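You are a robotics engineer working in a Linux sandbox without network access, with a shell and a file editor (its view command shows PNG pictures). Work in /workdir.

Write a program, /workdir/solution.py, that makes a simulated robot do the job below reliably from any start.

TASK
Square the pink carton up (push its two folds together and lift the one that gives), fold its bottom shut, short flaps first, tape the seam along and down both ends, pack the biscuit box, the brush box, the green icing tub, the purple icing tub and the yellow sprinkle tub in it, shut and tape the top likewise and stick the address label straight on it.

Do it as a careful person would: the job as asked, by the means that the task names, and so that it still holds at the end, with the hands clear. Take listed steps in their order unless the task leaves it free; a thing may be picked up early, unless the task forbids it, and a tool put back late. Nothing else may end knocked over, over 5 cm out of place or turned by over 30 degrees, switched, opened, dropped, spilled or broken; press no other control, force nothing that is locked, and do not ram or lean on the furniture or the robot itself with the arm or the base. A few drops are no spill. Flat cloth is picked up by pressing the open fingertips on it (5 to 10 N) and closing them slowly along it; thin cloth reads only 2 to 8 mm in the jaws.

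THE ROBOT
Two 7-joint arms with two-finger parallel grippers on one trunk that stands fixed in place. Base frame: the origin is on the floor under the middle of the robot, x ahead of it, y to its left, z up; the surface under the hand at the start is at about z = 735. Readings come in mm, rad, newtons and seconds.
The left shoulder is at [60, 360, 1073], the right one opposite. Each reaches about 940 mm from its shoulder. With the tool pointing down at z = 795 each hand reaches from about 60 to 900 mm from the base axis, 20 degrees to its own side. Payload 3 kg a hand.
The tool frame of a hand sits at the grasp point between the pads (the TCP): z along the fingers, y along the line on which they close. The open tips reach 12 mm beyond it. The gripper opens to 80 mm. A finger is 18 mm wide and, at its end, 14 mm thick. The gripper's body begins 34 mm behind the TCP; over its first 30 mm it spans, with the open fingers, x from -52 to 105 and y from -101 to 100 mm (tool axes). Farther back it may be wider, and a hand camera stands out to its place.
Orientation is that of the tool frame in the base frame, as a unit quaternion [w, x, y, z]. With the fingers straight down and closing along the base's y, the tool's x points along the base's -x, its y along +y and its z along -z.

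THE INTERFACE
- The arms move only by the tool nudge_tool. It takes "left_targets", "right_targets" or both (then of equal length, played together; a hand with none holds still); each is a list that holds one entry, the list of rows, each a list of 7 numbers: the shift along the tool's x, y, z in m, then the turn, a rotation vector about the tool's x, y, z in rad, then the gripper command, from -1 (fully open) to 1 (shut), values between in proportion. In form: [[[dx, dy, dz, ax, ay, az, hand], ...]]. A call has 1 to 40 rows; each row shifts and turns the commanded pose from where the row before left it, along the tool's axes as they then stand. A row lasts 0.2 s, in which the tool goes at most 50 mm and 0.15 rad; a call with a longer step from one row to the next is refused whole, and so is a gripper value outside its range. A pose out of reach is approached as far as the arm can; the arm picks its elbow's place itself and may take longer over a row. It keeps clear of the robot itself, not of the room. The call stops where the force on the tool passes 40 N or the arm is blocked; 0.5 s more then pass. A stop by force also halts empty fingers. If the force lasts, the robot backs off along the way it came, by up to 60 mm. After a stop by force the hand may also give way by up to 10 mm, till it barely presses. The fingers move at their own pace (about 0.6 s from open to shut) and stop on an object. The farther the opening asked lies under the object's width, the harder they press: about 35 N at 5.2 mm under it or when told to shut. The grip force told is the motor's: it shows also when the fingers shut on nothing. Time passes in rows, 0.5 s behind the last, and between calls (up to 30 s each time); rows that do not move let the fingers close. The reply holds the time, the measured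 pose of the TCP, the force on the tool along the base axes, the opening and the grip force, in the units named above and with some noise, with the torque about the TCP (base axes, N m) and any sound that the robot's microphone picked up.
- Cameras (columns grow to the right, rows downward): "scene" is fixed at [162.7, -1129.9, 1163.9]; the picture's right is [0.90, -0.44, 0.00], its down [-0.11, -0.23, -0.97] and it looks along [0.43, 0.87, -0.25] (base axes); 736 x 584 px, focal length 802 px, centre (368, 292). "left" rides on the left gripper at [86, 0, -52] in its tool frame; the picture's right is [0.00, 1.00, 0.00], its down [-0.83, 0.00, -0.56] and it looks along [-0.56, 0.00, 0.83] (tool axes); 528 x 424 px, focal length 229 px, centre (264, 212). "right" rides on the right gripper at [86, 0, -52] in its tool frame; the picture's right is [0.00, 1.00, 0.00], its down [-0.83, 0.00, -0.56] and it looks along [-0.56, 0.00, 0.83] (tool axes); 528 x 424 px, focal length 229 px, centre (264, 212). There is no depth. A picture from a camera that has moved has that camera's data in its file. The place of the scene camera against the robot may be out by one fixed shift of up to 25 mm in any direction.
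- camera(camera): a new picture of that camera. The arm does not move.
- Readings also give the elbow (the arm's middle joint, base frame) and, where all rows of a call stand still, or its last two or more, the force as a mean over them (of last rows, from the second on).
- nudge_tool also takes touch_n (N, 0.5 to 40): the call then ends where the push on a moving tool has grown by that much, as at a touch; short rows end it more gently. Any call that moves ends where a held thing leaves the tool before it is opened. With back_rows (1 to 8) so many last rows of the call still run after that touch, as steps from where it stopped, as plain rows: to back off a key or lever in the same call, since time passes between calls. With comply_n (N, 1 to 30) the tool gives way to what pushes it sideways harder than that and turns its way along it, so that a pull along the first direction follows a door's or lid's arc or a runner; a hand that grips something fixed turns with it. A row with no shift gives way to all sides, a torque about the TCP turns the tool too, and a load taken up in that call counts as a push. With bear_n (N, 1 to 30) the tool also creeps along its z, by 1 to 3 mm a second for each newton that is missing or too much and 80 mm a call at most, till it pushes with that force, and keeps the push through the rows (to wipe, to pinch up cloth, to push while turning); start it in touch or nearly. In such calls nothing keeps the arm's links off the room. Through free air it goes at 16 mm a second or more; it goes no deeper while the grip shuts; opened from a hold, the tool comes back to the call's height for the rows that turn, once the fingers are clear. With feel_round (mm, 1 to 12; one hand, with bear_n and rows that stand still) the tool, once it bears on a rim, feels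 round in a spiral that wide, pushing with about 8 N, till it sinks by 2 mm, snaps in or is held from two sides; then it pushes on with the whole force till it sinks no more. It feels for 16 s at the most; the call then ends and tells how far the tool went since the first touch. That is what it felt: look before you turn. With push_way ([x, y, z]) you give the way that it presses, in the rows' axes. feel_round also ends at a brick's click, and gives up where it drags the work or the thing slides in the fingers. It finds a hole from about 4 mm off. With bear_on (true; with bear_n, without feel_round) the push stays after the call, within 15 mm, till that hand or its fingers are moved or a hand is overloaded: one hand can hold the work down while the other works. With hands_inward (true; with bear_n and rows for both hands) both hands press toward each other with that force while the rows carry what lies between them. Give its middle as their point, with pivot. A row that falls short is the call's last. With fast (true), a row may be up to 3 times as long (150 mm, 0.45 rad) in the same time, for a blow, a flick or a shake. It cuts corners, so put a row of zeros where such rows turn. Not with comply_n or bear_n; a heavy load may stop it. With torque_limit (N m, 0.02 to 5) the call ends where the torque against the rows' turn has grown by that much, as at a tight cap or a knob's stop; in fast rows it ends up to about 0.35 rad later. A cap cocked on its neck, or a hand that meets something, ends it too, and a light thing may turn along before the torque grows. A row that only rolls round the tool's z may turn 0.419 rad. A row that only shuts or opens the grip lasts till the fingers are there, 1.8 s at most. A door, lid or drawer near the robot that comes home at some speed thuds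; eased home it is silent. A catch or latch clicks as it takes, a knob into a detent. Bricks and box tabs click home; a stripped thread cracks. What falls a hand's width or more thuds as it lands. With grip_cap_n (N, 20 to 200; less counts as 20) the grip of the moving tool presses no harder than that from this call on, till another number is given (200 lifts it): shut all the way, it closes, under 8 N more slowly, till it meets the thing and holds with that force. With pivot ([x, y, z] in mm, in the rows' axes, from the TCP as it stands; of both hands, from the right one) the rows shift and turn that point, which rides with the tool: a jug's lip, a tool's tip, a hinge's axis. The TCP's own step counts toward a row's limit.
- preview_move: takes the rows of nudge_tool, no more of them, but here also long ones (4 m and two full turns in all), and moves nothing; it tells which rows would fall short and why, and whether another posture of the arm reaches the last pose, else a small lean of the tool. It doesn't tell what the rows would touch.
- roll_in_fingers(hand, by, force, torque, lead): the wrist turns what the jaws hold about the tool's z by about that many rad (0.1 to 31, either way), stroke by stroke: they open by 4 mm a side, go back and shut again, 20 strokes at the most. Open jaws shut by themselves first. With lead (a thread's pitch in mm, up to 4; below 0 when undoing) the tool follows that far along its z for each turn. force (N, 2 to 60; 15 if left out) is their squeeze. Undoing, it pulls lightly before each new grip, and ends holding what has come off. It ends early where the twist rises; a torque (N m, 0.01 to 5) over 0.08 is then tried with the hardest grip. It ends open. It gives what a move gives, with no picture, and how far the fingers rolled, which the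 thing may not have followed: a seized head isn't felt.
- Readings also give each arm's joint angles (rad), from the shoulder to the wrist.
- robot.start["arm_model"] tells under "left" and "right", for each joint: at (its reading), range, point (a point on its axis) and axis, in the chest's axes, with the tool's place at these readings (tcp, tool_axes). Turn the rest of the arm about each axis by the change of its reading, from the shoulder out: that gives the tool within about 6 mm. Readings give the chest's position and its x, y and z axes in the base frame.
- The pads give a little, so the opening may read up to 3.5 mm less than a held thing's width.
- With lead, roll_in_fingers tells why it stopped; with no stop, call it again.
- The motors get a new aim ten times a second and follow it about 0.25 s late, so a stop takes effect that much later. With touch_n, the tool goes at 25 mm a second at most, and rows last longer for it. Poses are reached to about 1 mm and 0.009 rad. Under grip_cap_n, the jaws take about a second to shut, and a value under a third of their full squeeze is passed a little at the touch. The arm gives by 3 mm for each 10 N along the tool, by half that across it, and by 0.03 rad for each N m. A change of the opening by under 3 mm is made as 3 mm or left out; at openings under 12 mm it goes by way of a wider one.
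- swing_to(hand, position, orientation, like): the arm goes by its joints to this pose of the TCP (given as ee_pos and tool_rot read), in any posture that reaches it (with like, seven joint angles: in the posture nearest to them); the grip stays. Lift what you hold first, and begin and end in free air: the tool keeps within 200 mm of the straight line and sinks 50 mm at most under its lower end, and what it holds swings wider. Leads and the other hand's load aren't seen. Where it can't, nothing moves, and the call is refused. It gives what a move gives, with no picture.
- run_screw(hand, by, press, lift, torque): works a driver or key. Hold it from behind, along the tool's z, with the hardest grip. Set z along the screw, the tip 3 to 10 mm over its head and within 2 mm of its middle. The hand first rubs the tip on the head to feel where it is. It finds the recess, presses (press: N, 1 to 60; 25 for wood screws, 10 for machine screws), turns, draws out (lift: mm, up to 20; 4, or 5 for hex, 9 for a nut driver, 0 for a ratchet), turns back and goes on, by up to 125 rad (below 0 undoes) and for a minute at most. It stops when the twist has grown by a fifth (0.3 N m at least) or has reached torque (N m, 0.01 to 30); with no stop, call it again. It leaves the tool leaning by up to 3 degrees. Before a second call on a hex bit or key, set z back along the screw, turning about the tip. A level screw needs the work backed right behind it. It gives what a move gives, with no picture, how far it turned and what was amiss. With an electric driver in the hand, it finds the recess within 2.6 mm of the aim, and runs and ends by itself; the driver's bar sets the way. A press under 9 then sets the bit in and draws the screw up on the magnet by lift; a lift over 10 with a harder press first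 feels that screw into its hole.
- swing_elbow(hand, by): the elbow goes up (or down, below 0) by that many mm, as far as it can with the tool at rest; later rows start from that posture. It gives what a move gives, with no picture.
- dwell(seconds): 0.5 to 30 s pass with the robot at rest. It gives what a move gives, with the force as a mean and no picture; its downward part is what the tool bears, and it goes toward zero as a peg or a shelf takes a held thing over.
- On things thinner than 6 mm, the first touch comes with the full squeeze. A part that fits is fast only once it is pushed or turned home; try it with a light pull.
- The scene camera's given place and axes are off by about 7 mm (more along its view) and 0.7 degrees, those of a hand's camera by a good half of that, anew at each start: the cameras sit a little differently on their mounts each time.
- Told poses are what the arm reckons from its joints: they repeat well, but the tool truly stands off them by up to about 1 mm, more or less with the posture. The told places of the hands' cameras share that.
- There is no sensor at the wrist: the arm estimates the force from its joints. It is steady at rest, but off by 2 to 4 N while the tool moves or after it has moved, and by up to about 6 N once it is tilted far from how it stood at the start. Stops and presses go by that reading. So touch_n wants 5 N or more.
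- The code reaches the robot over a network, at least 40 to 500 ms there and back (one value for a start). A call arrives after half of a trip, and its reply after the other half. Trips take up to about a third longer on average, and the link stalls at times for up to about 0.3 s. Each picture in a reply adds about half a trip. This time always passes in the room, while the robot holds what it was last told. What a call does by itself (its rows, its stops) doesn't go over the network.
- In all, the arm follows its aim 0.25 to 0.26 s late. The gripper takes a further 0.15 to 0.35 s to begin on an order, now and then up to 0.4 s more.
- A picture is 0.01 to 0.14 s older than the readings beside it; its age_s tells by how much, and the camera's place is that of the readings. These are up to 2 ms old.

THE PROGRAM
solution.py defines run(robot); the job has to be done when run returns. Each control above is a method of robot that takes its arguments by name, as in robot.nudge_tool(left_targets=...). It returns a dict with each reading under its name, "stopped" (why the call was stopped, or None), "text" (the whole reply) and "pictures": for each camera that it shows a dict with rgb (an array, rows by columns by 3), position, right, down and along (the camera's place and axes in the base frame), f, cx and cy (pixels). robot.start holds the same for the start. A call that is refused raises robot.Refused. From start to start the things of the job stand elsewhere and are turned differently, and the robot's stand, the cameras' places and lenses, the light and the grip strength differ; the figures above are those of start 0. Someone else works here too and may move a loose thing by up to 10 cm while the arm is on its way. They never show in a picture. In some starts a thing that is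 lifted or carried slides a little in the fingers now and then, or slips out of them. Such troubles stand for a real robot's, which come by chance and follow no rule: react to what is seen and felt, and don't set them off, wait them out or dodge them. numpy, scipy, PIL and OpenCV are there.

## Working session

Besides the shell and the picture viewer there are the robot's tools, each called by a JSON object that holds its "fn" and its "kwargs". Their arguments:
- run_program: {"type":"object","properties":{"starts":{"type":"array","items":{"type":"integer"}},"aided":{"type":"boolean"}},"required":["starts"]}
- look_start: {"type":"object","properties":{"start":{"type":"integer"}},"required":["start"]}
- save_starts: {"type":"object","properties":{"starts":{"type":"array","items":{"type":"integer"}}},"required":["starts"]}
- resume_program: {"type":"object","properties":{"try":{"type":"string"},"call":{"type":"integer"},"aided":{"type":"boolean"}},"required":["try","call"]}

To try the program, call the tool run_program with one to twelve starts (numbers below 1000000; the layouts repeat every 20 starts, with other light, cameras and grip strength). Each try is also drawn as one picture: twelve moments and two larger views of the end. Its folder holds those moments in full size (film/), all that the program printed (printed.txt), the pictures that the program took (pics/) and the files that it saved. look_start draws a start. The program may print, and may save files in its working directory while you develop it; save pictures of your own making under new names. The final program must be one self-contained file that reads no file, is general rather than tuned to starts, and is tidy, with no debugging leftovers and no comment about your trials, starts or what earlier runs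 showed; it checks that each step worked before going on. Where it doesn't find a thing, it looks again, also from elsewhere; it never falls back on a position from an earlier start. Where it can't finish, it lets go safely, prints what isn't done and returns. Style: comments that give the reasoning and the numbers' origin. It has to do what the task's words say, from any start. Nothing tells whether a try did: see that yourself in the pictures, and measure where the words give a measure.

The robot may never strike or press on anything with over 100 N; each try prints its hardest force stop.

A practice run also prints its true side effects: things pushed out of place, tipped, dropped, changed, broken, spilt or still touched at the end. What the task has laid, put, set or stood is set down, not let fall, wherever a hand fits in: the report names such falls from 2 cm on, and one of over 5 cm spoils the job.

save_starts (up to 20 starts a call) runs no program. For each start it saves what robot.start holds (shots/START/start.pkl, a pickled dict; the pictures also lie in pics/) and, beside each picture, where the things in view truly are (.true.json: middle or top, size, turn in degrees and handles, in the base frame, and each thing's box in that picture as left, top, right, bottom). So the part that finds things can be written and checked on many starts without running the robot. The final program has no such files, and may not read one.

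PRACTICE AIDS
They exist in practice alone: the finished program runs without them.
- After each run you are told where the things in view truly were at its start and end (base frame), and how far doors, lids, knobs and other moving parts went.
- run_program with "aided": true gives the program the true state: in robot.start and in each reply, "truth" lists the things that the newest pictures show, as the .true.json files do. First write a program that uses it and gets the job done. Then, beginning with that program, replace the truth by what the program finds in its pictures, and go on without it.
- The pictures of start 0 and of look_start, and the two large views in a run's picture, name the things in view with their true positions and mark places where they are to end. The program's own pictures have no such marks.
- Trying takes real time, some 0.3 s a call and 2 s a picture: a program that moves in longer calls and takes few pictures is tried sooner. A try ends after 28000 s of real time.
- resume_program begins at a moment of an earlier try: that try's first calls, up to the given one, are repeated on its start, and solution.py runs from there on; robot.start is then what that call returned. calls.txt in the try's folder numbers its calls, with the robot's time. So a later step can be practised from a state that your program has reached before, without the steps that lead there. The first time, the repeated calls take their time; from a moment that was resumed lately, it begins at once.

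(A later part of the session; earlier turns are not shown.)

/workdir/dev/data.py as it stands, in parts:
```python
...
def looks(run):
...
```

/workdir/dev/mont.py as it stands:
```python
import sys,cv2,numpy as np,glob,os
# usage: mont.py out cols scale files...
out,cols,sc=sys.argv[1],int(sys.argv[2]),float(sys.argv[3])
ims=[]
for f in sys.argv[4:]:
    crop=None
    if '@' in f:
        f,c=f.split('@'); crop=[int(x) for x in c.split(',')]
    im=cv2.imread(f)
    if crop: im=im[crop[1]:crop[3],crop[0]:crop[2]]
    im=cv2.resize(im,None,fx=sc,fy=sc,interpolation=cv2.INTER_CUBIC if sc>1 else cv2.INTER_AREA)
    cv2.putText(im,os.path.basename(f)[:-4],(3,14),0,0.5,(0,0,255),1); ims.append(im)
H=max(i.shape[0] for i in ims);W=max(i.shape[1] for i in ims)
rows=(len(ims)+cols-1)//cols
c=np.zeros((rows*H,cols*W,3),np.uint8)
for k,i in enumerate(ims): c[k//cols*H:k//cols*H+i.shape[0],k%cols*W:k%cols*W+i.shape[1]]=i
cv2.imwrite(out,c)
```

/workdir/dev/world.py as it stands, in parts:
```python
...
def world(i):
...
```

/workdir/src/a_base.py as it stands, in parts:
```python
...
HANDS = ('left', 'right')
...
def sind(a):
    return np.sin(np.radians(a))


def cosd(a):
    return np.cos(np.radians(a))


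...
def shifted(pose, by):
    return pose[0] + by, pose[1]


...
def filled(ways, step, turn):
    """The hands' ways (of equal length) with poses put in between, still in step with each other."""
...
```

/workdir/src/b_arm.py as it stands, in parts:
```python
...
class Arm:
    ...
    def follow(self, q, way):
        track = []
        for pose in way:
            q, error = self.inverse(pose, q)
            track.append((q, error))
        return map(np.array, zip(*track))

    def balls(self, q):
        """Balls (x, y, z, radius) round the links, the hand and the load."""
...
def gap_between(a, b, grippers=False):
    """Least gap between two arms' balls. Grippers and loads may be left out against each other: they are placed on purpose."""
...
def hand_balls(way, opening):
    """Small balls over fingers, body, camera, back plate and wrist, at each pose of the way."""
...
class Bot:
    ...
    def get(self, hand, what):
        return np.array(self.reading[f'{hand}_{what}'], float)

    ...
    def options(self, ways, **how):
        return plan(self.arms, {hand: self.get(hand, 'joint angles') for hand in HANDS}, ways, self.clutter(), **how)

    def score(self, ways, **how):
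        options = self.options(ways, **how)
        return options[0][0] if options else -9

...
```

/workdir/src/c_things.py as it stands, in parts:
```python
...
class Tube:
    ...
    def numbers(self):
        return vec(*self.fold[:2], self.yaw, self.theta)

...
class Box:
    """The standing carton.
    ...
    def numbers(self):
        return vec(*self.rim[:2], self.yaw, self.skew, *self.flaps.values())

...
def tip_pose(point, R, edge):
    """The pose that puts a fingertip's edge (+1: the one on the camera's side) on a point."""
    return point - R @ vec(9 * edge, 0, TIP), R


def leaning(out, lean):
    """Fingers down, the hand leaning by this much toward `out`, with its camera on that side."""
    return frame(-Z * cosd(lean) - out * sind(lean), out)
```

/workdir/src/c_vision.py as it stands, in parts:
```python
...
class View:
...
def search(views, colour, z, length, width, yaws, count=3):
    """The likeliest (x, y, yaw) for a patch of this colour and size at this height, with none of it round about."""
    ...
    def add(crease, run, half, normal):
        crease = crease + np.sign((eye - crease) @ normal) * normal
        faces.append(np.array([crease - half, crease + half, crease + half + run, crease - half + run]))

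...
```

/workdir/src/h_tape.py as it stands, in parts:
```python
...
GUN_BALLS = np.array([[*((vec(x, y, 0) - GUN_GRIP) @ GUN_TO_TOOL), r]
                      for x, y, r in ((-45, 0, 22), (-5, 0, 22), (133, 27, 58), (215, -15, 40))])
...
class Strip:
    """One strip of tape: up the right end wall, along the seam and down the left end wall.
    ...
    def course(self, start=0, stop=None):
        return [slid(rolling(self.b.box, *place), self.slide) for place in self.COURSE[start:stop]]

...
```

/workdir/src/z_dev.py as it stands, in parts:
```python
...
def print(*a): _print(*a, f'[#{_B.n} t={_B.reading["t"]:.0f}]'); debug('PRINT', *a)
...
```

```bash
cd /workdir && ls runs/075_start104/pics | grep png | tail -42 | tr '\n' ' '; cat runs/075_start104/calls.txt | grep camera | awk '$1>470' | tr '\n' ';'
```

```text
451_left.png 452_right.png 461_scene.png 462_left.png 463_right.png 467_right.png 469_right.png 478_scene.png 479_left.png 483_scene.png 486_scene.png 487_left.png 499_scene.png 500_left.png 519_scene.png 520_left.png 525_scene.png 526_left.png 553_scene.png 554_left.png 562_scene.png 563_left.png 564_right.png 565_scene.png 566_left.png 567_right.png 568_scene.png 569_left.png 570_right.png 573_right.png 575_right.png 584_scene.png 585_left.png 589_scene.png 592_scene.png 593_left.png 605_scene.png 606_left.png 626_scene.png 627_left.png 632_scene.png 633_left.png 486 959.0 s camera;487 959.3 s camera;492 970.2 s camera;493 970.6 s camera;519 1029.6 s camera;520 1029.9 s camera;528 1047.2 s camera;529 1047.5 s camera;530 1047.8 s camera;531 1048.8 s camera;532 1049.2 s camera;533 1049.5 s camera;534 1050.7 s camera;535 1051.0 s camera;536 1051.3 s camera;539 1056.2 s camera;541 1057.9 s camera;550 1077.4 s camera;551 1077.7 s camera;555 1088.6 s camera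;558 1094.0 s camera;559 1094.3 s camera;571 1115.7 s camera;572 1116.0 s camera;592 1162.4 s camera;593 1162.8 s camera;598 1173.5 s camera;599 1173.8 s camera;
```

```bash
cd /workdir/runs/075_start104/pics && python3 /workdir/dev/mont.py /workdir/v/a.png 3 1.0 486_scene.png@0,100,480,500 499_scene.png@0,100,480,500 519_scene.png@0,100,480,500 500_left.png 562_scene.png@0,100,480,500 564_right.png
```

```text
(no output)
```

View /workdir/v/a.png

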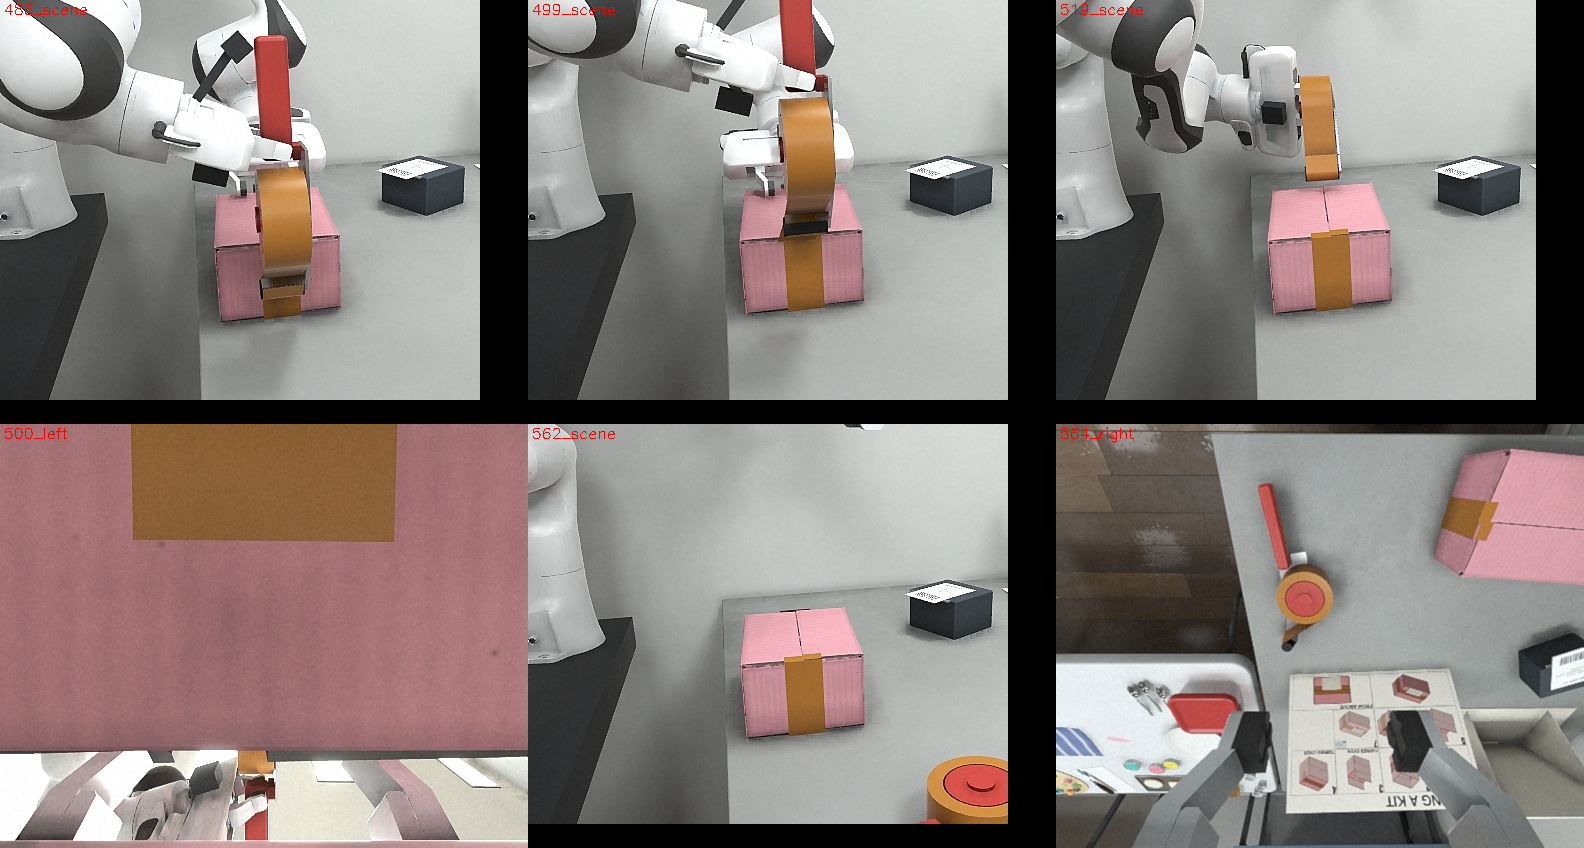

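```bash
cd /workdir && cat > dev/tp.py <<'E'
import re, glob, sys
for d in sorted(sum((glob.glob(f'/workdir/runs/{a}*') for a in sys.argv[1:]), [])):
    L = open(d + '/log.txt').read().split('\n'); i = 0
    for i, l in enumerate(L):
        if 'jaws<hold_flaps' not in l: continue
        seg = []
        for m in L[i:]:
            seg.append(m)
            if 'put_gun_back' in m or 'PRINT' in m: break
        def rows(key):
            out = []
            for k, m in enumerate(seg):
                if key in m and ' R[' in m:
                    g = re.search(r'R\[(.*?)\] F\[(.*?)\] w(\S+)', m); snd = seg[k + 1] if 'heard' in seg[min(k + 1, len(seg) - 1)] else ''
                    out.append((*map(int, g[1].split()), *map(int, g[2].split()), float(g[3]), 'r' * ('rip' in snd) + 'S' * ('snap' in snd)))
            return out
        before = [m for m in L[:i] if ' carton [' in m][-1]; cs = [before] + [m for m in seg if ' carton [' in m]
        ys = [(float(re.search(r'carton \[(.*?)\]', m)[1].split()[1]), float(e[1].split()[1]) if (e := re.search(r'err \[(.*?)\]', m)) else 0) for m in cs]
        held = [m for m in seg if 'held tape' in m][0]
        up, pr, al, pl = rows('up_right'), rows('press<along'), rows('along_seam<'), rows('press<down')
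        print(d.split('/')[-1][4:].replace('start', ''), 'B' if up[0][2] > 1010 else 'T', 'slide', re.search(r'\[(.*?)\]', held)[1].split()[0], (re.search(r'true \[(.*?)\]', held) or [0, '?'])[1].split()[0],
              'y', [round(y - e - ys[0][0] + ys[0][1]) for y, e in ys[1:]], 'err', [e for _, e in ys[1:2]],
              'up', ''.join(r[-1] or '.' for r in up), max(r[6] for r in up), 'press', len(pr), ''.join(r[-1] or '.' for r in pr + al[1:]), 'Fz', [r[5] - al[0][5] for r in al[1:6]], 'left', len(pl))
E
python3 dev/tp.py 074 075
```

```text
1 B slide -3. -1.5 y [2, 2, 1] err [-0.8] up ........rr.. 22.1 press 7 ......rrrrrr. Fz [9, 10, 8, 13, 13] left 6
1 T slide -3.3 -3.4 y [22, 23, 22] err [-4.0] up ...r...r.r.. 22.1 press 8 ........rrrrr. Fz [7, 8, 6, 8, 7] left 7
11 B slide 0. -5.4 y [0, -1, -1] err [-3.3] up ...r.....r.. 22.3 press 8 ..........Srr. Fz [-1, 0, 0, 4, 6] left 10
15 B slide -2.9 -1.1 y [1, 1, 1] err [-1.7] up ........rr.. 22.6 press 6 .....rrrrrr. Fz [8, 9, 11, 12, 14] left 5
15 T slide -1.6 -1.1 y [9, 9, 9] err [-3.0] up ...r...r.r.. 23.2 press 7 ......rrrrrr. Fz [10, 11, 13, 13, 11] left 4
18 B slide 0. 0.4 y [0, 0, 0] err [0.0] up ........rr.. 22.2 press 6 .....rrrrrr. Fz [6, 7, 10, 11, 8] left 7
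18 T slide 0. 0.8 y [24, 23, 23] err [-6.1] up ..r....r.r.. 21.9 press 8 .......rrrrrr. Fz [8, 11, 8, 11, 12] left 7
19 B slide -4.7 -2.9 y [1, 1, 1] err [-0.0] up ........rr.. 22.6 press 6 .....rrrrrr. Fz [11, 10, 12, 11, 11] left 6
19 T slide -5.3 -3.7 y [23, 23, 24] err [3.0] up ..r....r.r.. 22.1 press 7 ......rrrrrr. Fz [9, 7, 7, 9, 7] left 5
2 B slide -1.8 -0.3 y [0, 0, 0] err [-1.2] up ........rr.. 22.8 press 6 .....rrrrrr. Fz [10, 11, 13, 13, 12] left 5
2 T slide -3.2 -1.3 y [1, 1, 1] err [-0.7] up ..r.....r.r. 24.5 press 6 .....rrrrrr. Fz [11, 9, 10, 10, 9] left 5
3 B slide -2.9 -1.5 y [0, 0, 1] err [-1.7] up ........rr.. 22.7 press 6 .....rrrrrr. Fz [9, 11, 11, 11, 11] left 5
3 T slide -1.8 -0.3 y [13, 14, 13] err [-1.3] up ...r...r..r. 23.0 press 7 ......rrrrrr. Fz [8, 9, 8, 8, 11] left 5
5 B slide -0.2 1.4 y [2, 2, 1] err [-3.1] up ..r......r.. 22.4 press 6 .....rrrrrr. Fz [8, 10, 11, 12, 13] left 6
5 T slide -0.8 0.3 y [23, 23, 23] err [-6.7] up ..r....r.r.. 22.0 press 8 .......rrrrrr. Fz [10, 10, 10, 12, 11] left 7
6 B slide 0. -0.2 y [4, 4, 4] err [-3.8] up ..r......r.r 22.4 press 7 ......rrrrrr. Fz [6, 7, 6, 12, 9] left 8
6 T slide 0. 1.9 y [6, 7, 7] err [-0.5] up ...r...r.r.. 23.1 press 7 ......rrrrrr. Fz [12, 10, 11, 12, 8] left 4
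9 B slide -1.9 -0. y [1, 1, 1] err [-1.1] up ........r.r. 22.1 press 7 ......rrrrrr. Fz [9, 7, 10, 11, 9] left 6
9 T slide 0.6 1.2 y [21, 21, 20] err [-3.9] up ..r....r.r.. 21.8 press 7 ......rrrrrr. Fz [6, 8, 9, 8, 11] left 8
100 B slide -2.9 -1.4 y [-1, -1, -1] err [-0.6] up ........r.r. 22.0 press 6 .....rrrrrr. Fz [9, 12, 12, 12, 13] left 4
100 T slide -2.4 -1. y [24, 24, 24] err [-2.3] up ..r....r.r.. 22.0 press 8 .......rrrrrr. Fz [9, 8, 9, 10, 9] left 7
104 B slide -5.8 -5.1 y [1, 2, 1] err [-5.0] up ........r.r. 22.2 press 6 .....rrrrrr. Fz [7, 10, 11, 13, 13] left 6
104 T slide 0. -2.9 y [22, 22, 22] err [-6.0] up ..r....r.rr. 21.9 press 8 ..........S... Fz [-1, -1, -1, -2, -1] left 10
104 T slide 0. -4.9 y [25, 25, 25] err [-6.8] up .r.....r.rr. 21.9 press 8 ..........S... Fz [0, 0, 0, 0, 0] left 0
107 B slide 0. 1.9 y [8, 90, 89] err [-0.6] up ............ 23.8 press 8 .............. Fz [2, 0, 0, 0, 0] left 0
108 B slide 0.2 1. y [0, 0, 0] err [-1.9] up ........rr.. 23.1 press 7 ......rrrrrr. Fz [10, 12, 12, 11, 10] left 6
111 B slide 0. -1.7 y [1, 1] err [-4.8] up ...r.....r.. 23.4 press 8 .......rrrrrr. Fz [11, 10, 11, 10, 10] left 0
111 B slide 0. -2.4 y [-1, 0] err [-3.4] up ...r.....r.. 23.1 press 8 .......rrrrrr. Fz [13, 11, 10, 12, 11] left 0
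111 B slide 0. 0.1 y [0, 0] err [-4.1] up .......r.r.. 23.1 press 6 .....rrrrrr. Fz [7, 9, 10, 9, 8] left 0
111 B slide 0. -1.8 y [-1, -1] err [-3.3] up ...r.....r.. 23.1 press 8 .......rrrrrr. Fz [7, 10, 9, 12, 12] left 0
112 B slide -1.3 0. y [0, 1, 1] err [-0.3] up .........rr. 22.0 press 7 ......rrrrrr. Fz [10, 9, 9, 14, 11] left 7
113 B slide -2.6 -0.5 y [13, 90, 91] err [-1.8] up ............ 22.9 press 8 .............. Fz [3, 2, 0, 1, 1] left 0
114 B slide 0.8 1.6 y [0, 0, -1] err [-0.3] up ...r.....r.. 23.3 press 6 .....rrrrrr. Fz [10, 10, 8, 8, 11] left 6
114 T slide -0.4 0.1 y [0, 0, 1] err [-4.8] up ...r....r.r. 24.4 press 6 .....rrrrrr. Fz [10, 9, 9, 9, 9] left 5
116 B slide 1.3 3.6 y [1, 1, 1] err [-1.2] up ........r.r. 22.2 press 5 ....rrrrrr. Fz [8, 9, 7, 11, 11] left 5
116 T slide 2.3 4.2 y [20, 20, 20] err [-2.0] up ...r...r.r.. 22.0 press 8 .......rrrrrr. Fz [10, 11, 9, 11, 11] left 7
117 B slide -2.8 -0.5 y [1, 2, 2] err [-5.9] up ..r.......r. 22.3 press 6 .....rrrrrr. Fz [11, 10, 10, 12, 13] left 4
```

```bash
cd /workdir/runs/075_start113/pics && ls | grep png | tail -12 | tr '\n' ' '; ls ../../075_start107/pics | grep png | tail -12 | tr '\n' ' '; cd /workdir;  grep -h "hold_flaps<lay" -B1 runs/075_start107/log.txt | cut -c1-150; python3 - <<'E'
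import json,glob,numpy as np
for d in ('075_start113','075_start107','074_start1'):
  for l in open(f'runs/{d}/looks.jsonl'):
    l=json.loads(l)
    if l['kind']=='hold_flaps':
        T=l['truth']; print(d,l['n'],T.get('pink carton',{}).get('centre'),T.get('pink carton',{}).get('yaw'),{k[12:]:v.get('now') for k,v in T.items() if 'flap' in k})
E
```

```text
136_right.png 156_scene.png 157_left.png 161_scene.png 164_scene.png 165_left.png 178_scene.png 179_left.png 200_scene.png 201_left.png 206_scene.png 207_left.png 138_right.png 155_scene.png 156_left.png 160_scene.png 163_scene.png 164_left.png 177_scene.png 178_left.png 199_scene.png 200_left.png 206_scene.png 207_left.png    #129 carton [478. -46.  92.  -2.  92.  92.  24.  33.] 0.82/401 err [ 2.2  0.9  0.6 -0.2] true [91. 92. 25. 33.] 
#130 239s hold_flaps<lay L[ 449   29 1028] F[-1  0  1] w80.0
#131 247s hold_flaps<lay L[477  30 927] F[1 0 8] w79.6
#132 250s hold_flaps<lay L[477  41 926] F[ 2  0 12] w80.0
075_start113 135 [412.0, 3.0, 861.0] -93.0 {'left bottom flap': 90.8, 'front bottom flap': 32.7, 'back bottom flap': 90.4, 'left top flap': -0.0, 'right bottom flap': 91.5, 'front top flap': 0.5}
075_start107 133 [434.0, -40.0, 861.0] -94.0 {'left bottom flap': 91.2, 'front bottom flap': 33.0, 'back bottom flap': 90.4, 'left top flap': -0.0, 'right bottom flap': 91.8, 'front top flap': 1.5}
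074_start1 130 [383.0, -46.0, 861.0] -87.0 {'left bottom flap': 91.7, 'front bottom flap': 90.4, 'back bottom flap': 90.0, 'left top flap': -0.0, 'right bottom flap': 92.2, 'front top flap': 0.8, 'back top flap': 0.4}
074_start1 476 [544.0, -60.0, 787.0] -94.0 {'left top flap': 94.1, 'back top flap': 88.8, 'front top flap': 89.9, 'back bottom flap': 90.0, 'front bottom flap': 90.0, 'right top flap': 95.8, 'right bottom flap': 89.7}
```

```bash
cd /workdir/runs/075_start113/pics && python3 /workdir/dev/mont.py /workdir/v/a.png 3 1.0 156_scene.png@0,50,480,470 157_left.png 161_scene.png@0,50,480,470 ../../075_start107/pics/156_left.png ../../075_start107/pics/160_scene.png@0,50,480,470 ../../075_start107/pics/164_left.png
```

```text
(no output)
```

View /workdir/v/a.png

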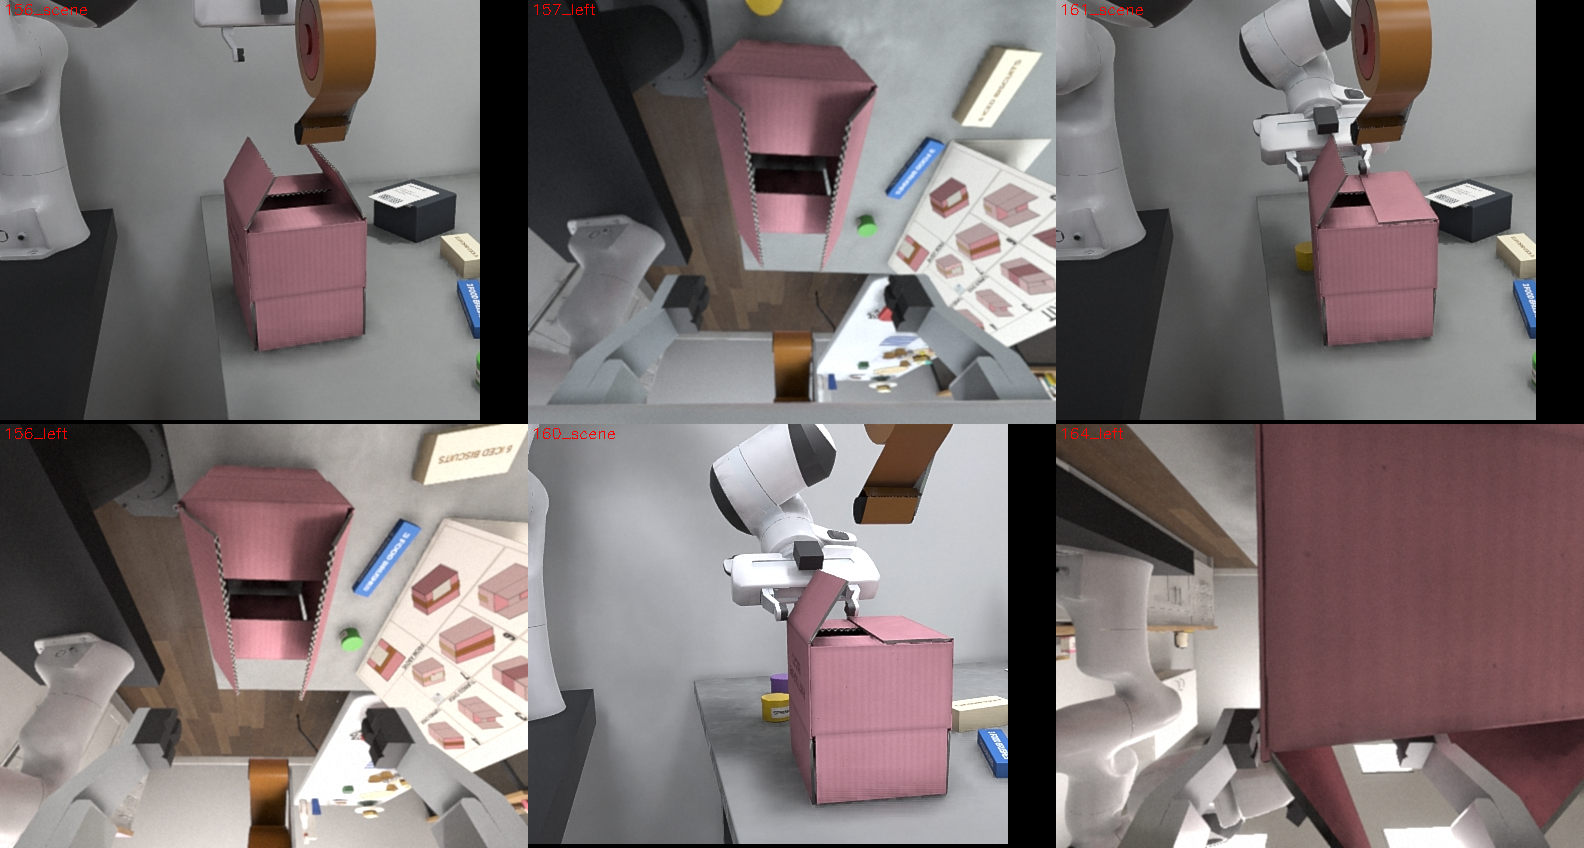

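```bash
cd /workdir && grep -v "heard: rip" runs/075_start111/log.txt | awk '/^#18[3-9]/,/^#219/' | grep -v "find " | uniq -c | cut -c1-170 | awk 'NR<70'; grep -n "stopped\|leant" runs/075_start111/log.txt | cut -c1-220
```

```text
      1 #183 305s along_seam<lay R[ 574  -89 1108] F[-5  0  4] w21.9
      1 #184 309s along_seam<lay R[ 574  -39 1108] F[-3 -2  5] w21.9
      1 #185 311s along_seam<lay L[576  64 953] F[-1 -3 -4] w56.1
      1 #186 313s along_seam<lay L[ 676  214 1053] F[ 0 -3 -4] w56.1
      1    ready score 0.1
      1 #187 316s ready<rest L[ 580  420 1200] F[ 1 -2 -3] w56.1
      1 #188 319s along_seam<lay R[ 574    1 1108] F[-4  0  4] w21.9
      1 #189 322s along_seam<lay R[ 574   51 1108] F[-4  1  4] w21.9
      1 #190 327s along_seam<lay R[ 574  216 1012] F[-2  1 -5] w21.9
      1    #192 carton [573. -43.  89.  -2.  92.  92.  90.  90.] 0.89/175 err [ 1.8  1.2 -0.2  0.4] true [91. 91. 90. 90.] 
      1    ready score -0.21
      1 #193 329s ready<down_left_wall L[ 580  420 1200] F[ 1  0 -3] w80.1
      1    route left 2 -2
      1 #194 330s ready<down_left_wall L[ 479  300 1140] F[ 2  1 -2] w80.1
      1    >> swing_to refused: it found no way there; nothing moved
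      1    route left 2 -2
      1 #195 331s ready<down_left_wall L[ 480  300 1140] F[ 2  1 -2] w80.1
      1    >> swing_to refused: it found no way there; nothing moved
      1    route left 2 -3
      1 #196 332s ready<down_left_wall L[ 480  300 1140] F[ 2  1 -2] w80.1
      1    >> swing_to refused: it found no way there; nothing moved
      1    route left 2 -3
      1 #197 333s ready<down_left_wall L[ 480  300 1140] F[ 2  1 -2] w80.1
      1    >> swing_to refused: it found no way there; nothing moved
      1    route left 2 -5
      1 #198 334s ready<down_left_wall L[ 480  300 1140] F[ 2  1 -2] w80.1
      1    >> swing_to refused: it found no way there; nothing moved
      1    route left 2 -4
      1 #199 334s ready<down_left_wall L[ 480  300 1140] F[ 2  1 -2] w80.1
      1    >> swing_to refused: it found no way there; nothing moved
      1    route left 2 -6
      1 #200 335s ready<down_left_wall L[ 480  300 1140] F[ 2  1 -2] w80.1
      1    >> swing_to refused: it found no way there; nothing moved
      1    route left 2 -8
      1 #201 336s ready<down_left_wall L[ 480  300 1140] F[ 2  1 -2] w80.1
      1    >> swing_to refused: it found no way there; nothing moved
      1    route left 2 -9
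      1 #202 337s ready<down_left_wall L[ 480  300 1140] F[ 2  1 -2] w80.1
      1    >> swing_to refused: it found no way there; nothing moved
      1    route left 2 -13
      1 #203 338s ready<down_left_wall L[ 480  300 1140] F[ 2  1 -2] w80.1
      1    >> swing_to refused: it found no way there; nothing moved
      1    route left 2 -17
      1 #204 339s ready<down_left_wall L[ 480  300 1140] F[ 2  1 -2] w80.1
      1    >> swing_to refused: it found no way there; nothing moved
      1    route left 2 -22
      1 #205 340s ready<down_left_wall L[ 480  300 1140] F[ 2  1 -2] w80.1
      1    >> swing_to refused: it found no way there; nothing moved
      1    route left 2 -16
      1 #206 340s ready<down_left_wall L[ 480  300 1140] F[ 2  1 -2] w80.1
      1    >> swing_to refused: it found no way there; nothing moved
      1 #207 343s withdraw< R[ 579  211 1092] F[-4  1 -8] w21.9
      1    >> heard: snap
      1    >> stopped in row 7 (right hand): the force on the tool passed its limit at 40 N (the readings are from after the stop) (hand on the other arm); the commanded 
      1 #208 344s part_arms<withdraw R[ 578  180 1092] F[-4  2 -5] w21.9
      1 #209 345s part_arms<withdraw R[ 578  151 1093] F[-3  2 -4] w21.9
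      1 #210 346s part_arms<withdraw R[ 577  121 1093] F[-3 -1 -6] w21.9
      1    ready score 0.1
      1 #211 348s ready<rest L[ 580  420 1200] F[ 0 -2 -4] w80.1
      1 #212 349s ready<put_gun_back R[ 579  121 1202] F[-4  2 -6] w21.9
      1 #213 354s ready<put_gun_back R[ 480 -300 1140] F[-2  0 -3] w21.9
      1 #214 356s ready<put_gun_back R[ 603 -409 1014] F[-2  2 -4] w21.9
      1    #216 held tape gun [ 1.3 -1.6 -0.2] 0.63/99 0.63/99 0.63/99 true [ 0.1  0.1 -0. ]
      1 #217 360s put_gun_back<seal R[ 601 -409  796] F[-3  0 -4] w21.9
      1 #218 362s put_gun_back<seal R[ 601 -409  767] F[-1  1 -4] w21.9
      1 #219 364s jaws<let_go R[ 602 -409  768] F[-2  0 -1] w50.1
21:   >> stopped in row 6 (right hand): the force on the tool changed by as much as was asked; the commanded pose now lies on the row's line, as far along as the tool got
31:   >> stopped in row 6 (right hand): the force on the tool changed by as much as was asked; the commanded pose now lies on the row's line, as far along as the tool got
40:   >> stopped in row 6 (right hand): the force on the tool changed by as much as was asked; the commanded pose now lies on the row's line, as far along as the tool got
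221:   >> stopped in row 7 (right hand): the force on the tool passed its limit at 40 N (the readings are from after the stop) (hand on the other arm); the commanded pose is now the measured one
345:   >> stopped in row 7 (right hand): the force on the tool passed its limit at 43 N (the readings are from after the stop) (hand on the other arm); the commanded pose is now the measured one
467:   >> stopped in row 7 (right hand): the force on the tool passed its limit at 41 N (the readings are from after the stop) (hand on the other arm); the commanded pose is now the measured one
593:   >> stopped in row 2 (right hand): the force on the tool passed its limit at 40 N (the readings are from after the stop) (hand on the other arm); the commanded pose is now the measured one
```

```bash
cd /workdir && cat > dev/w9.py <<'E'
exec(open('/workdir/dev/world.py').read())
def state(run, n):
    for l in open(f'/workdir/runs/{run}/looks.jsonl'):
        l = json.loads(l)
        if l['n'] == n: return l['reading']
def cases():
    for d in sorted(glob.glob('/workdir/runs/07[45]_start*')):
        ls = [json.loads(l) for l in open(d + '/looks.jsonl')]; ls = [l for l in ls if l['kind'] == 'down_left_wall']
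        log = open(d + '/log.txt').read(); seen = set()
        for l in ls:
            if l['step'] in seen: continue
            seen.add(l['step']); m = re.search(rf"#{l['n']} carton \[(.*?)\]", log); x = list(map(float, m[1].split()))
            yield d.split('/')[-1], l, Box(*x[:3], 'top' in l['step'], 0, [90] * 4)
if __name__ == '__main__':
  for run, l, box in cases():
    b = world(int(run.split('start')[1]) % 20); b.reading.update(l['reading']); b.box = box; s = Strip(b)
    bearing = tip_pose(box.top + 62 * box.f - 10 * box.s - 10 * Z, leaning(box.f * cosd(20) + box.s * sind(20), 20), 1)
    way = [shifted(bearing, 110 * Z + 40 * box.f), shifted(bearing, 25 * Z), bearing]
    ways = {'left': way + [bearing] * 4 + way[:1], 'right': s.course(8, 9) * 3 + s.course(9, 13) + s.course(12, 13)}
    sc, po = b.options(ways, stay=('right',))[0]
    W = filled(ways, 40, .15); B = {h: b.arms[h].balls(list(b.arms[h].follow(po[h][None], W[h]))[0])[:, 0] for h in HANDS}
    g = np.linalg.norm(B['left'][:, :, None, :3] - B['right'][:, None, :, :3], axis=-1) - B['left'][:, :, None, 3] - B['right'][:, None, :, 3]
    g[:, 11:, 11:] = 999; k = np.unravel_index(g.argmin(), g.shape)
    print(run[4:], box.upright, box.numbers()[:3], 'score', round(sc, 2), 'alone', round(b.score({'right': ways['right']}, stay=('right',), alone=True), 2), 'gap', round(g.min()), [int(i) for i in k], len(g), 'Rq', b.get('right', 'joint angles'), b.get('right', 'elbow').round())
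E
python3 dev/w9.py
```

```text
start1 False [463. -41.  94.] score -0.28 alone -0.28 gap 61 [12, 6, 22] 18 Rq [ 1.2  0.6  0.1  1.7 -1.6  1.5 -2.2] [ 139. -126. 1287.]
start1 True [470. -32.  87.] score -0.34 alone -0.34 gap 61 [12, 6, 22] 18 Rq [ 1.3  0.8 -0.1  1.5 -1.5  1.5 -2.1] [ 148.  -84. 1224.]
start11 False [573. -41.  94.] score 0.16 alone 0.41 gap -8 [17, 1, 6] 18 Rq [ 0.9  0.7  0.3  1.5 -1.8  1.5 -2.2] [ 213. -134. 1253.]
start15 False [440. -25.  91.] score 0.2 alone 0.2 gap 62 [12, 6, 22] 18 Rq [ 0.9  0.8  0.6  1.6 -1.8  1.8 -2.2] [ 198. -127. 1255.]
start15 True [443.  -7.  88.] score 0.06 alone 0.06 gap 62 [12, 6, 22] 18 Rq [ 0.9  1.   0.5  1.4 -1.8  1.8 -2.2] [ 206.  -93. 1191.]
start18 False [442. -71.  93.] score -0.44 alone -0.44 gap 60 [12, 6, 22] 18 Rq [ 1.3  0.5 -0.   1.8 -1.5  1.5 -2.1] [ 117. -138. 1305.]
start18 True [442. -49.  89.] score -0.34 alone -0.34 gap 58 [12, 6, 22] 18 Rq [ 1.2  0.8  0.   1.6 -1.5  1.5 -2.1] [ 149.  -95. 1242.]
start19 False [445. -11.  93.] score 0.11 alone 0.11 gap 63 [12, 6, 22] 18 Rq [ 0.9  0.8  0.5  1.6 -1.8  1.7 -2.2] [ 192. -120. 1251.]
start19 True [444. -10.  87.] score -0.13 alone -0.13 gap 63 [12, 6, 22] 18 Rq [ 1.1  0.9  0.3  1.4 -1.7  1.7 -2.2] [ 181.  -84. 1198.]
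start2 False [452.   8.  92.] score 0.13 alone 0.13 gap 64 [12, 6, 22] 18 Rq [ 0.9  0.8  0.6  1.5 -1.9  1.8 -2.3] [ 202. -113. 1232.]
start2 True [455.  -1.  87.] score 0.06 alone 0.06 gap 63 [10, 4, 3] 18 Rq [ 0.9  1.   0.5  1.4 -1.8  1.8 -2.2] [ 206.  -90. 1184.]
start3 False [490. -14.  93.] score -0.16 alone -0.16 gap 64 [12, 6, 22] 18 Rq [ 1.1  0.7  0.1  1.5 -1.6  1.5 -2.2] [ 162. -108. 1254.]
start3 True [516.  -4.  89.] score 0.16 alone 0.16 gap 66 [12, 6, 17] 18 Rq [ 0.9  1.   0.4  1.3 -1.8  1.7 -2.3] [ 216.  -92. 1175.]
start5 False [509. -48.  93.] score -0.08 alone -0.08 gap 62 [12, 6, 22] 18 Rq [ 1.1  0.6  0.1  1.7 -1.6  1.4 -2.2] [ 160. -125. 1276.]
start5 True [511. -24.  87.] score 0.2 alone 0.2 gap 64 [12, 6, 22] 18 Rq [ 0.9  1.   0.5  1.4 -1.9  1.7 -2.2] [ 227. -104. 1187.]
start6 False [442. -82.  94.] score -0.0 alone -0.0 gap 59 [12, 6, 22] 18 Rq [ 1.   0.5  0.3  1.9 -1.7  1.6 -2.1] [ 153. -155. 1310.]
start6 True [456. -74.  86.] score -0.05 alone -0.05 gap 62 [12, 6, 22] 18 Rq [ 1.1  0.8  0.2  1.6 -1.6  1.6 -2.1] [ 173. -107. 1246.]
start9 False [442. -95.  93.] score -0.05 alone -0.05 gap 59 [12, 6, 22] 18 Rq [ 1.1  0.5  0.2  1.9 -1.6  1.6 -2.1] [ 145. -157. 1314.]
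start9 True [451. -50.  87.] score -0.4 alone -0.4 gap 58 [12, 6, 22] 18 Rq [ 1.3  0.8 -0.1  1.6 -1.5  1.5 -2.1] [ 140.  -90. 1237.]
start100 False [511. -11.  93.] score 0.33 alone 0.33 gap 64 [12, 6, 22] 18 Rq [ 0.8  0.8  0.5  1.5 -1.9  1.7 -2.3] [ 214. -124. 1238.]
start100 True [505.  -0.  87.] score 0.1 alone 0.1 gap 66 [12, 6, 17] 18 Rq [ 0.9  1.   0.4  1.2 -1.9  1.7 -2.3] [ 217.  -90. 1169.]
start104 False [441.  10.  92.] score 0.12 alone 0.12 gap 60 [14, 4, 3] 18 Rq [ 0.9  0.8  0.6  1.5 -1.9  1.8 -2.3] [ 205. -117. 1236.]
start104 True [451.  29.  86.] score -0.19 alone -0.19 gap 44 [11, 4, 3] 18 Rq [ 0.9  1.2  0.6  1.1 -2.   1.9 -2.3] [ 209.  -77. 1139.]
start107 False [539.  42.  87.] score -40.93 alone -30.61 gap 116 [0, 1, 6] 18 Rq [ 0.9  0.8  0.3  1.4 -1.7  1.6 -2.3] [ 211. -113. 1224.]
start108 False [492. -31.  92.] score -0.07 alone -0.07 gap 63 [12, 6, 22] 18 Rq [ 1.1  0.7  0.2  1.6 -1.6  1.5 -2.2] [ 167. -115. 1261.]
start111 False [573. -43.  89.] score -0.19 alone 0.4 gap -44 [17, 1, 6] 18 Rq [ 0.9  0.8  0.3  1.4 -1.8  1.5 -2.3] [ 221. -126. 1234.]
start112 False [512. -34.  93.] score -0.1 alone -0.1 gap 62 [12, 6, 22] 18 Rq [ 1.2  0.7  0.1  1.6 -1.6  1.4 -2.2] [ 163. -117. 1266.]
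start113 False [510.  85.  91.] score -7.44 alone -7.44 gap 139 [4, 3, 17] 18 Rq [ 1.2  0.9  0.1  1.3 -1.6  1.5 -2.3] [ 168.  -87. 1217.]
start114 False [440. -75.  92.] score 0.09 alone 0.09 gap 61 [12, 6, 22] 18 Rq [ 1.   0.6  0.4  1.8 -1.7  1.6 -2.1] [ 166. -149. 1298.]
start114 True [448. -72.  88.] score -0.08 alone -0.08 gap 60 [12, 6, 22] 18 Rq [ 1.1  0.7  0.2  1.7 -1.6  1.6 -2.1] [ 170. -110. 1252.]
start116 False [435. -46.  94.] score -0.38 alone -0.38 gap 60 [12, 6, 22] 18 Rq [ 1.3  0.6  0.1  1.7 -1.6  1.5 -2.2] [ 129. -125. 1289.]
start116 True [438.   4.  87.] score -0.03 alone -0.03 gap 62 [13, 4, 3] 18 Rq [ 1.   1.   0.5  1.3 -1.8  1.8 -2.2] [ 197.  -81. 1173.]
start117 False [574.  -9.  92.] score 0.33 alone 0.33 gap 16 [17, 1, 6] 18 Rq [ 0.9  0.9  0.4  1.4 -1.9  1.5 -2.3] [ 226. -119. 1219.]
```

```bash
cd /workdir && cat > dev/w10.py <<'E'
exec(open('/workdir/dev/w9.py').read().split("if __name__")[0])
for run, l, box in cases():
    if not (box.rim[0] > 560 or run.endswith(('t104', 't9', 't100'))): continue
    b = world(int(run.split('start')[1]) % 20); b.reading.update(l['reading']); b.box = box; s = Strip(b)
    print(run, box.upright, box.numbers()[:3])
    right = s.course(8, 9) * 3 + s.course(9, 13) + s.course(12, 13)
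    gun = np.vstack([np.c_[p + GUN_BALLS[:, :3] @ R.T, GUN_BALLS[:, 3]] for p, R in filled({'right': right}, 20, .1)['right']])
    for along in (-10, 15, 40):
      out = []
      for twist, lean in ((20, 20), (0, 20), (-20, 20), (20, 5), (0, 5), (0, 35), (40, 20), (60, 20)):
        bearing = tip_pose(box.top + 62 * box.f + along * box.s - 10 * Z, leaning(box.f * cosd(twist) + box.s * sind(twist), lean), 1)
        way = [shifted(bearing, 110 * Z + 40 * box.f), shifted(bearing, 25 * Z), bearing]
        ways = {'left': way + [bearing] * 4 + way[:1], 'right': right}
        o = b.options(ways, stay=('right',))
        if not o: out.append('none'); continue
        W = filled(ways, 40, .15); po = o[0][1]; tr = {h: list(b.arms[h].follow(po[h][None], W[h])) for h in HANDS}; B = {h: b.arms[h].balls(tr[h][0])[:, 0] for h in HANDS}
        hb = hand_balls([bearing], 80); gg = (np.linalg.norm(hb[:, None, :3] - gun[:, :3], axis=-1) - hb[:, None, 3] - gun[:, 3]).min()
        out.append(f"{gap_between(B['left'], B['right']).min():.0f}/{gg:.0f}/{tr['left'][1].max():.2f}")
      print('  ', along, *out)
E
python3 dev/w10.py
```

```text
074_start11 False [573. -41.  94.]
   -10 -8/-4/0.00 none none 38/-3/0.00 42/-5/0.00 none 39/-11/0.00 21/-8/0.00
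   15 25/-24/0.00 -23/-1/0.00 none 25/-28/0.00 26/-22/0.00 none 31/-28/0.00 11/-32/0.00
   40 35/-36/0.00 16/-6/0.00 -14/15/0.00 11/-51/0.00 13/-29/0.00 none 23/-44/0.00 4/-55/0.00
074_start9 False [442. -95.  93.]
   -10 59/-4/0.00 76/12/0.00 60/40/0.00 38/-3/0.00 42/-5/0.00 30/25/0.00 36/-11/0.00 23/-8/0.00
   15 43/-24/0.00 64/-1/0.00 78/30/0.00 24/-28/0.00 28/-22/0.00 58/15/0.00 31/-28/0.00 6/-32/0.00
   40 36/-36/0.00 51/-6/0.00 65/15/0.00 10/-51/0.00 14/-29/0.00 65/11/0.00 22/-44/0.00 -3/-55/0.00
074_start9 True [451. -50.  87.]
   -10 58/-4/0.00 81/12/0.00 90/40/0.00 39/-3/0.00 42/-5/0.00 62/25/0.00 36/-11/0.00 27/-8/0.00
   15 47/-24/0.00 65/-1/0.00 82/30/0.00 23/-28/0.00 28/-22/0.00 79/15/0.00 35/-28/0.00 21/-32/0.00
   40 36/-36/0.00 51/-6/0.00 65/15/0.00 9/-51/0.00 14/-29/0.00 85/11/0.00 28/-44/0.00 12/-55/0.00
075_start100 False [511. -11.  93.]
   -10 64/-4/0.00 59/12/0.00 43/40/0.00 38/-3/0.00 41/-5/0.00 -15/25/0.00 42/-11/0.00 27/-8/0.00
   15 49/-24/0.00 68/-1/0.00 63/30/0.00 25/-28/0.00 26/-22/0.00 15/15/0.00 34/-28/0.00 17/-32/0.00
   40 36/-36/0.00 53/-6/0.00 68/15/0.00 12/-51/0.00 13/-29/0.00 31/11/0.00 27/-44/0.00 5/-55/0.00
075_start100 True [505.  -0.  87.]
   -10 66/-4/0.00 74/12/0.00 65/40/0.00 36/-3/0.00 39/-5/0.00 39/25/0.00 42/-11/0.00 27/-8/0.00
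   15 51/-24/0.00 68/-1/0.00 70/30/0.00 24/-28/0.00 29/-22/0.00 55/15/0.00 35/-28/0.00 23/-32/0.00
   40 38/-36/0.00 54/-6/0.00 68/15/0.00 13/-51/0.00 14/-29/0.00 68/11/0.00 31/-44/0.00 13/-55/0.00
075_start104 False [441.  10.  92.]
   -10 60/-4/0.00 63/12/0.00 57/40/0.00 35/-3/0.00 41/-5/0.00 63/25/0.00 43/-11/0.00 28/-8/0.00
   15 50/-24/0.00 62/-1/0.00 56/30/0.00 23/-28/0.00 28/-22/0.00 74/15/0.00 34/-28/0.00 18/-32/0.00
   40 38/-36/0.00 54/-6/0.00 54/15/0.00 11/-51/0.00 14/-29/0.00 82/11/0.00 23/-44/0.00 4/-55/0.00
075_start104 True [451.  29.  86.]
   -10 44/-4/0.00 44/12/0.00 35/40/0.00 37/-3/0.00 35/-5/0.00 85/25/0.00 38/-11/0.00 27/-8/0.00
   15 47/-24/0.00 46/-1/0.00 41/30/0.00 24/-28/0.00 27/-22/0.00 103/15/0.00 37/-28/0.00 26/-32/0.00
   40 41/-36/0.00 50/-6/0.00 43/15/0.00 11/-51/0.00 11/-29/0.00 92/11/0.00 34/-44/0.00 13/-55/0.00
075_start111 False [573. -43.  89.]
   -10 -44/-4/0.00 none none 34/-3/0.00 27/-5/0.00 none 19/-11/0.00 20/-8/0.00
   15 1/-24/0.00 none none 22/-28/0.00 26/-22/0.00 none 31/-28/0.00 13/-32/0.00
   40 27/-36/0.00 -14/-6/0.00 none 12/-51/0.00 14/-29/0.00 none 24/-44/0.00 4/-55/0.00
075_start117 False [574.  -9.  92.]
   -10 16/-4/0.00 -33/12/0.00 none 35/-3/0.00 36/-5/0.00 none 40/-11/0.00 24/-8/0.00
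   15 38/-24/0.00 6/-1/0.00 -18/30/0.00 26/-28/0.00 28/-22/0.00 none 34/-28/0.00 18/-32/0.00
   40 37/-36/0.00 31/-6/0.00 14/15/0.00 13/-51/0.00 16/-29/0.00 none 27/-44/0.00 7/-55/0.00
```

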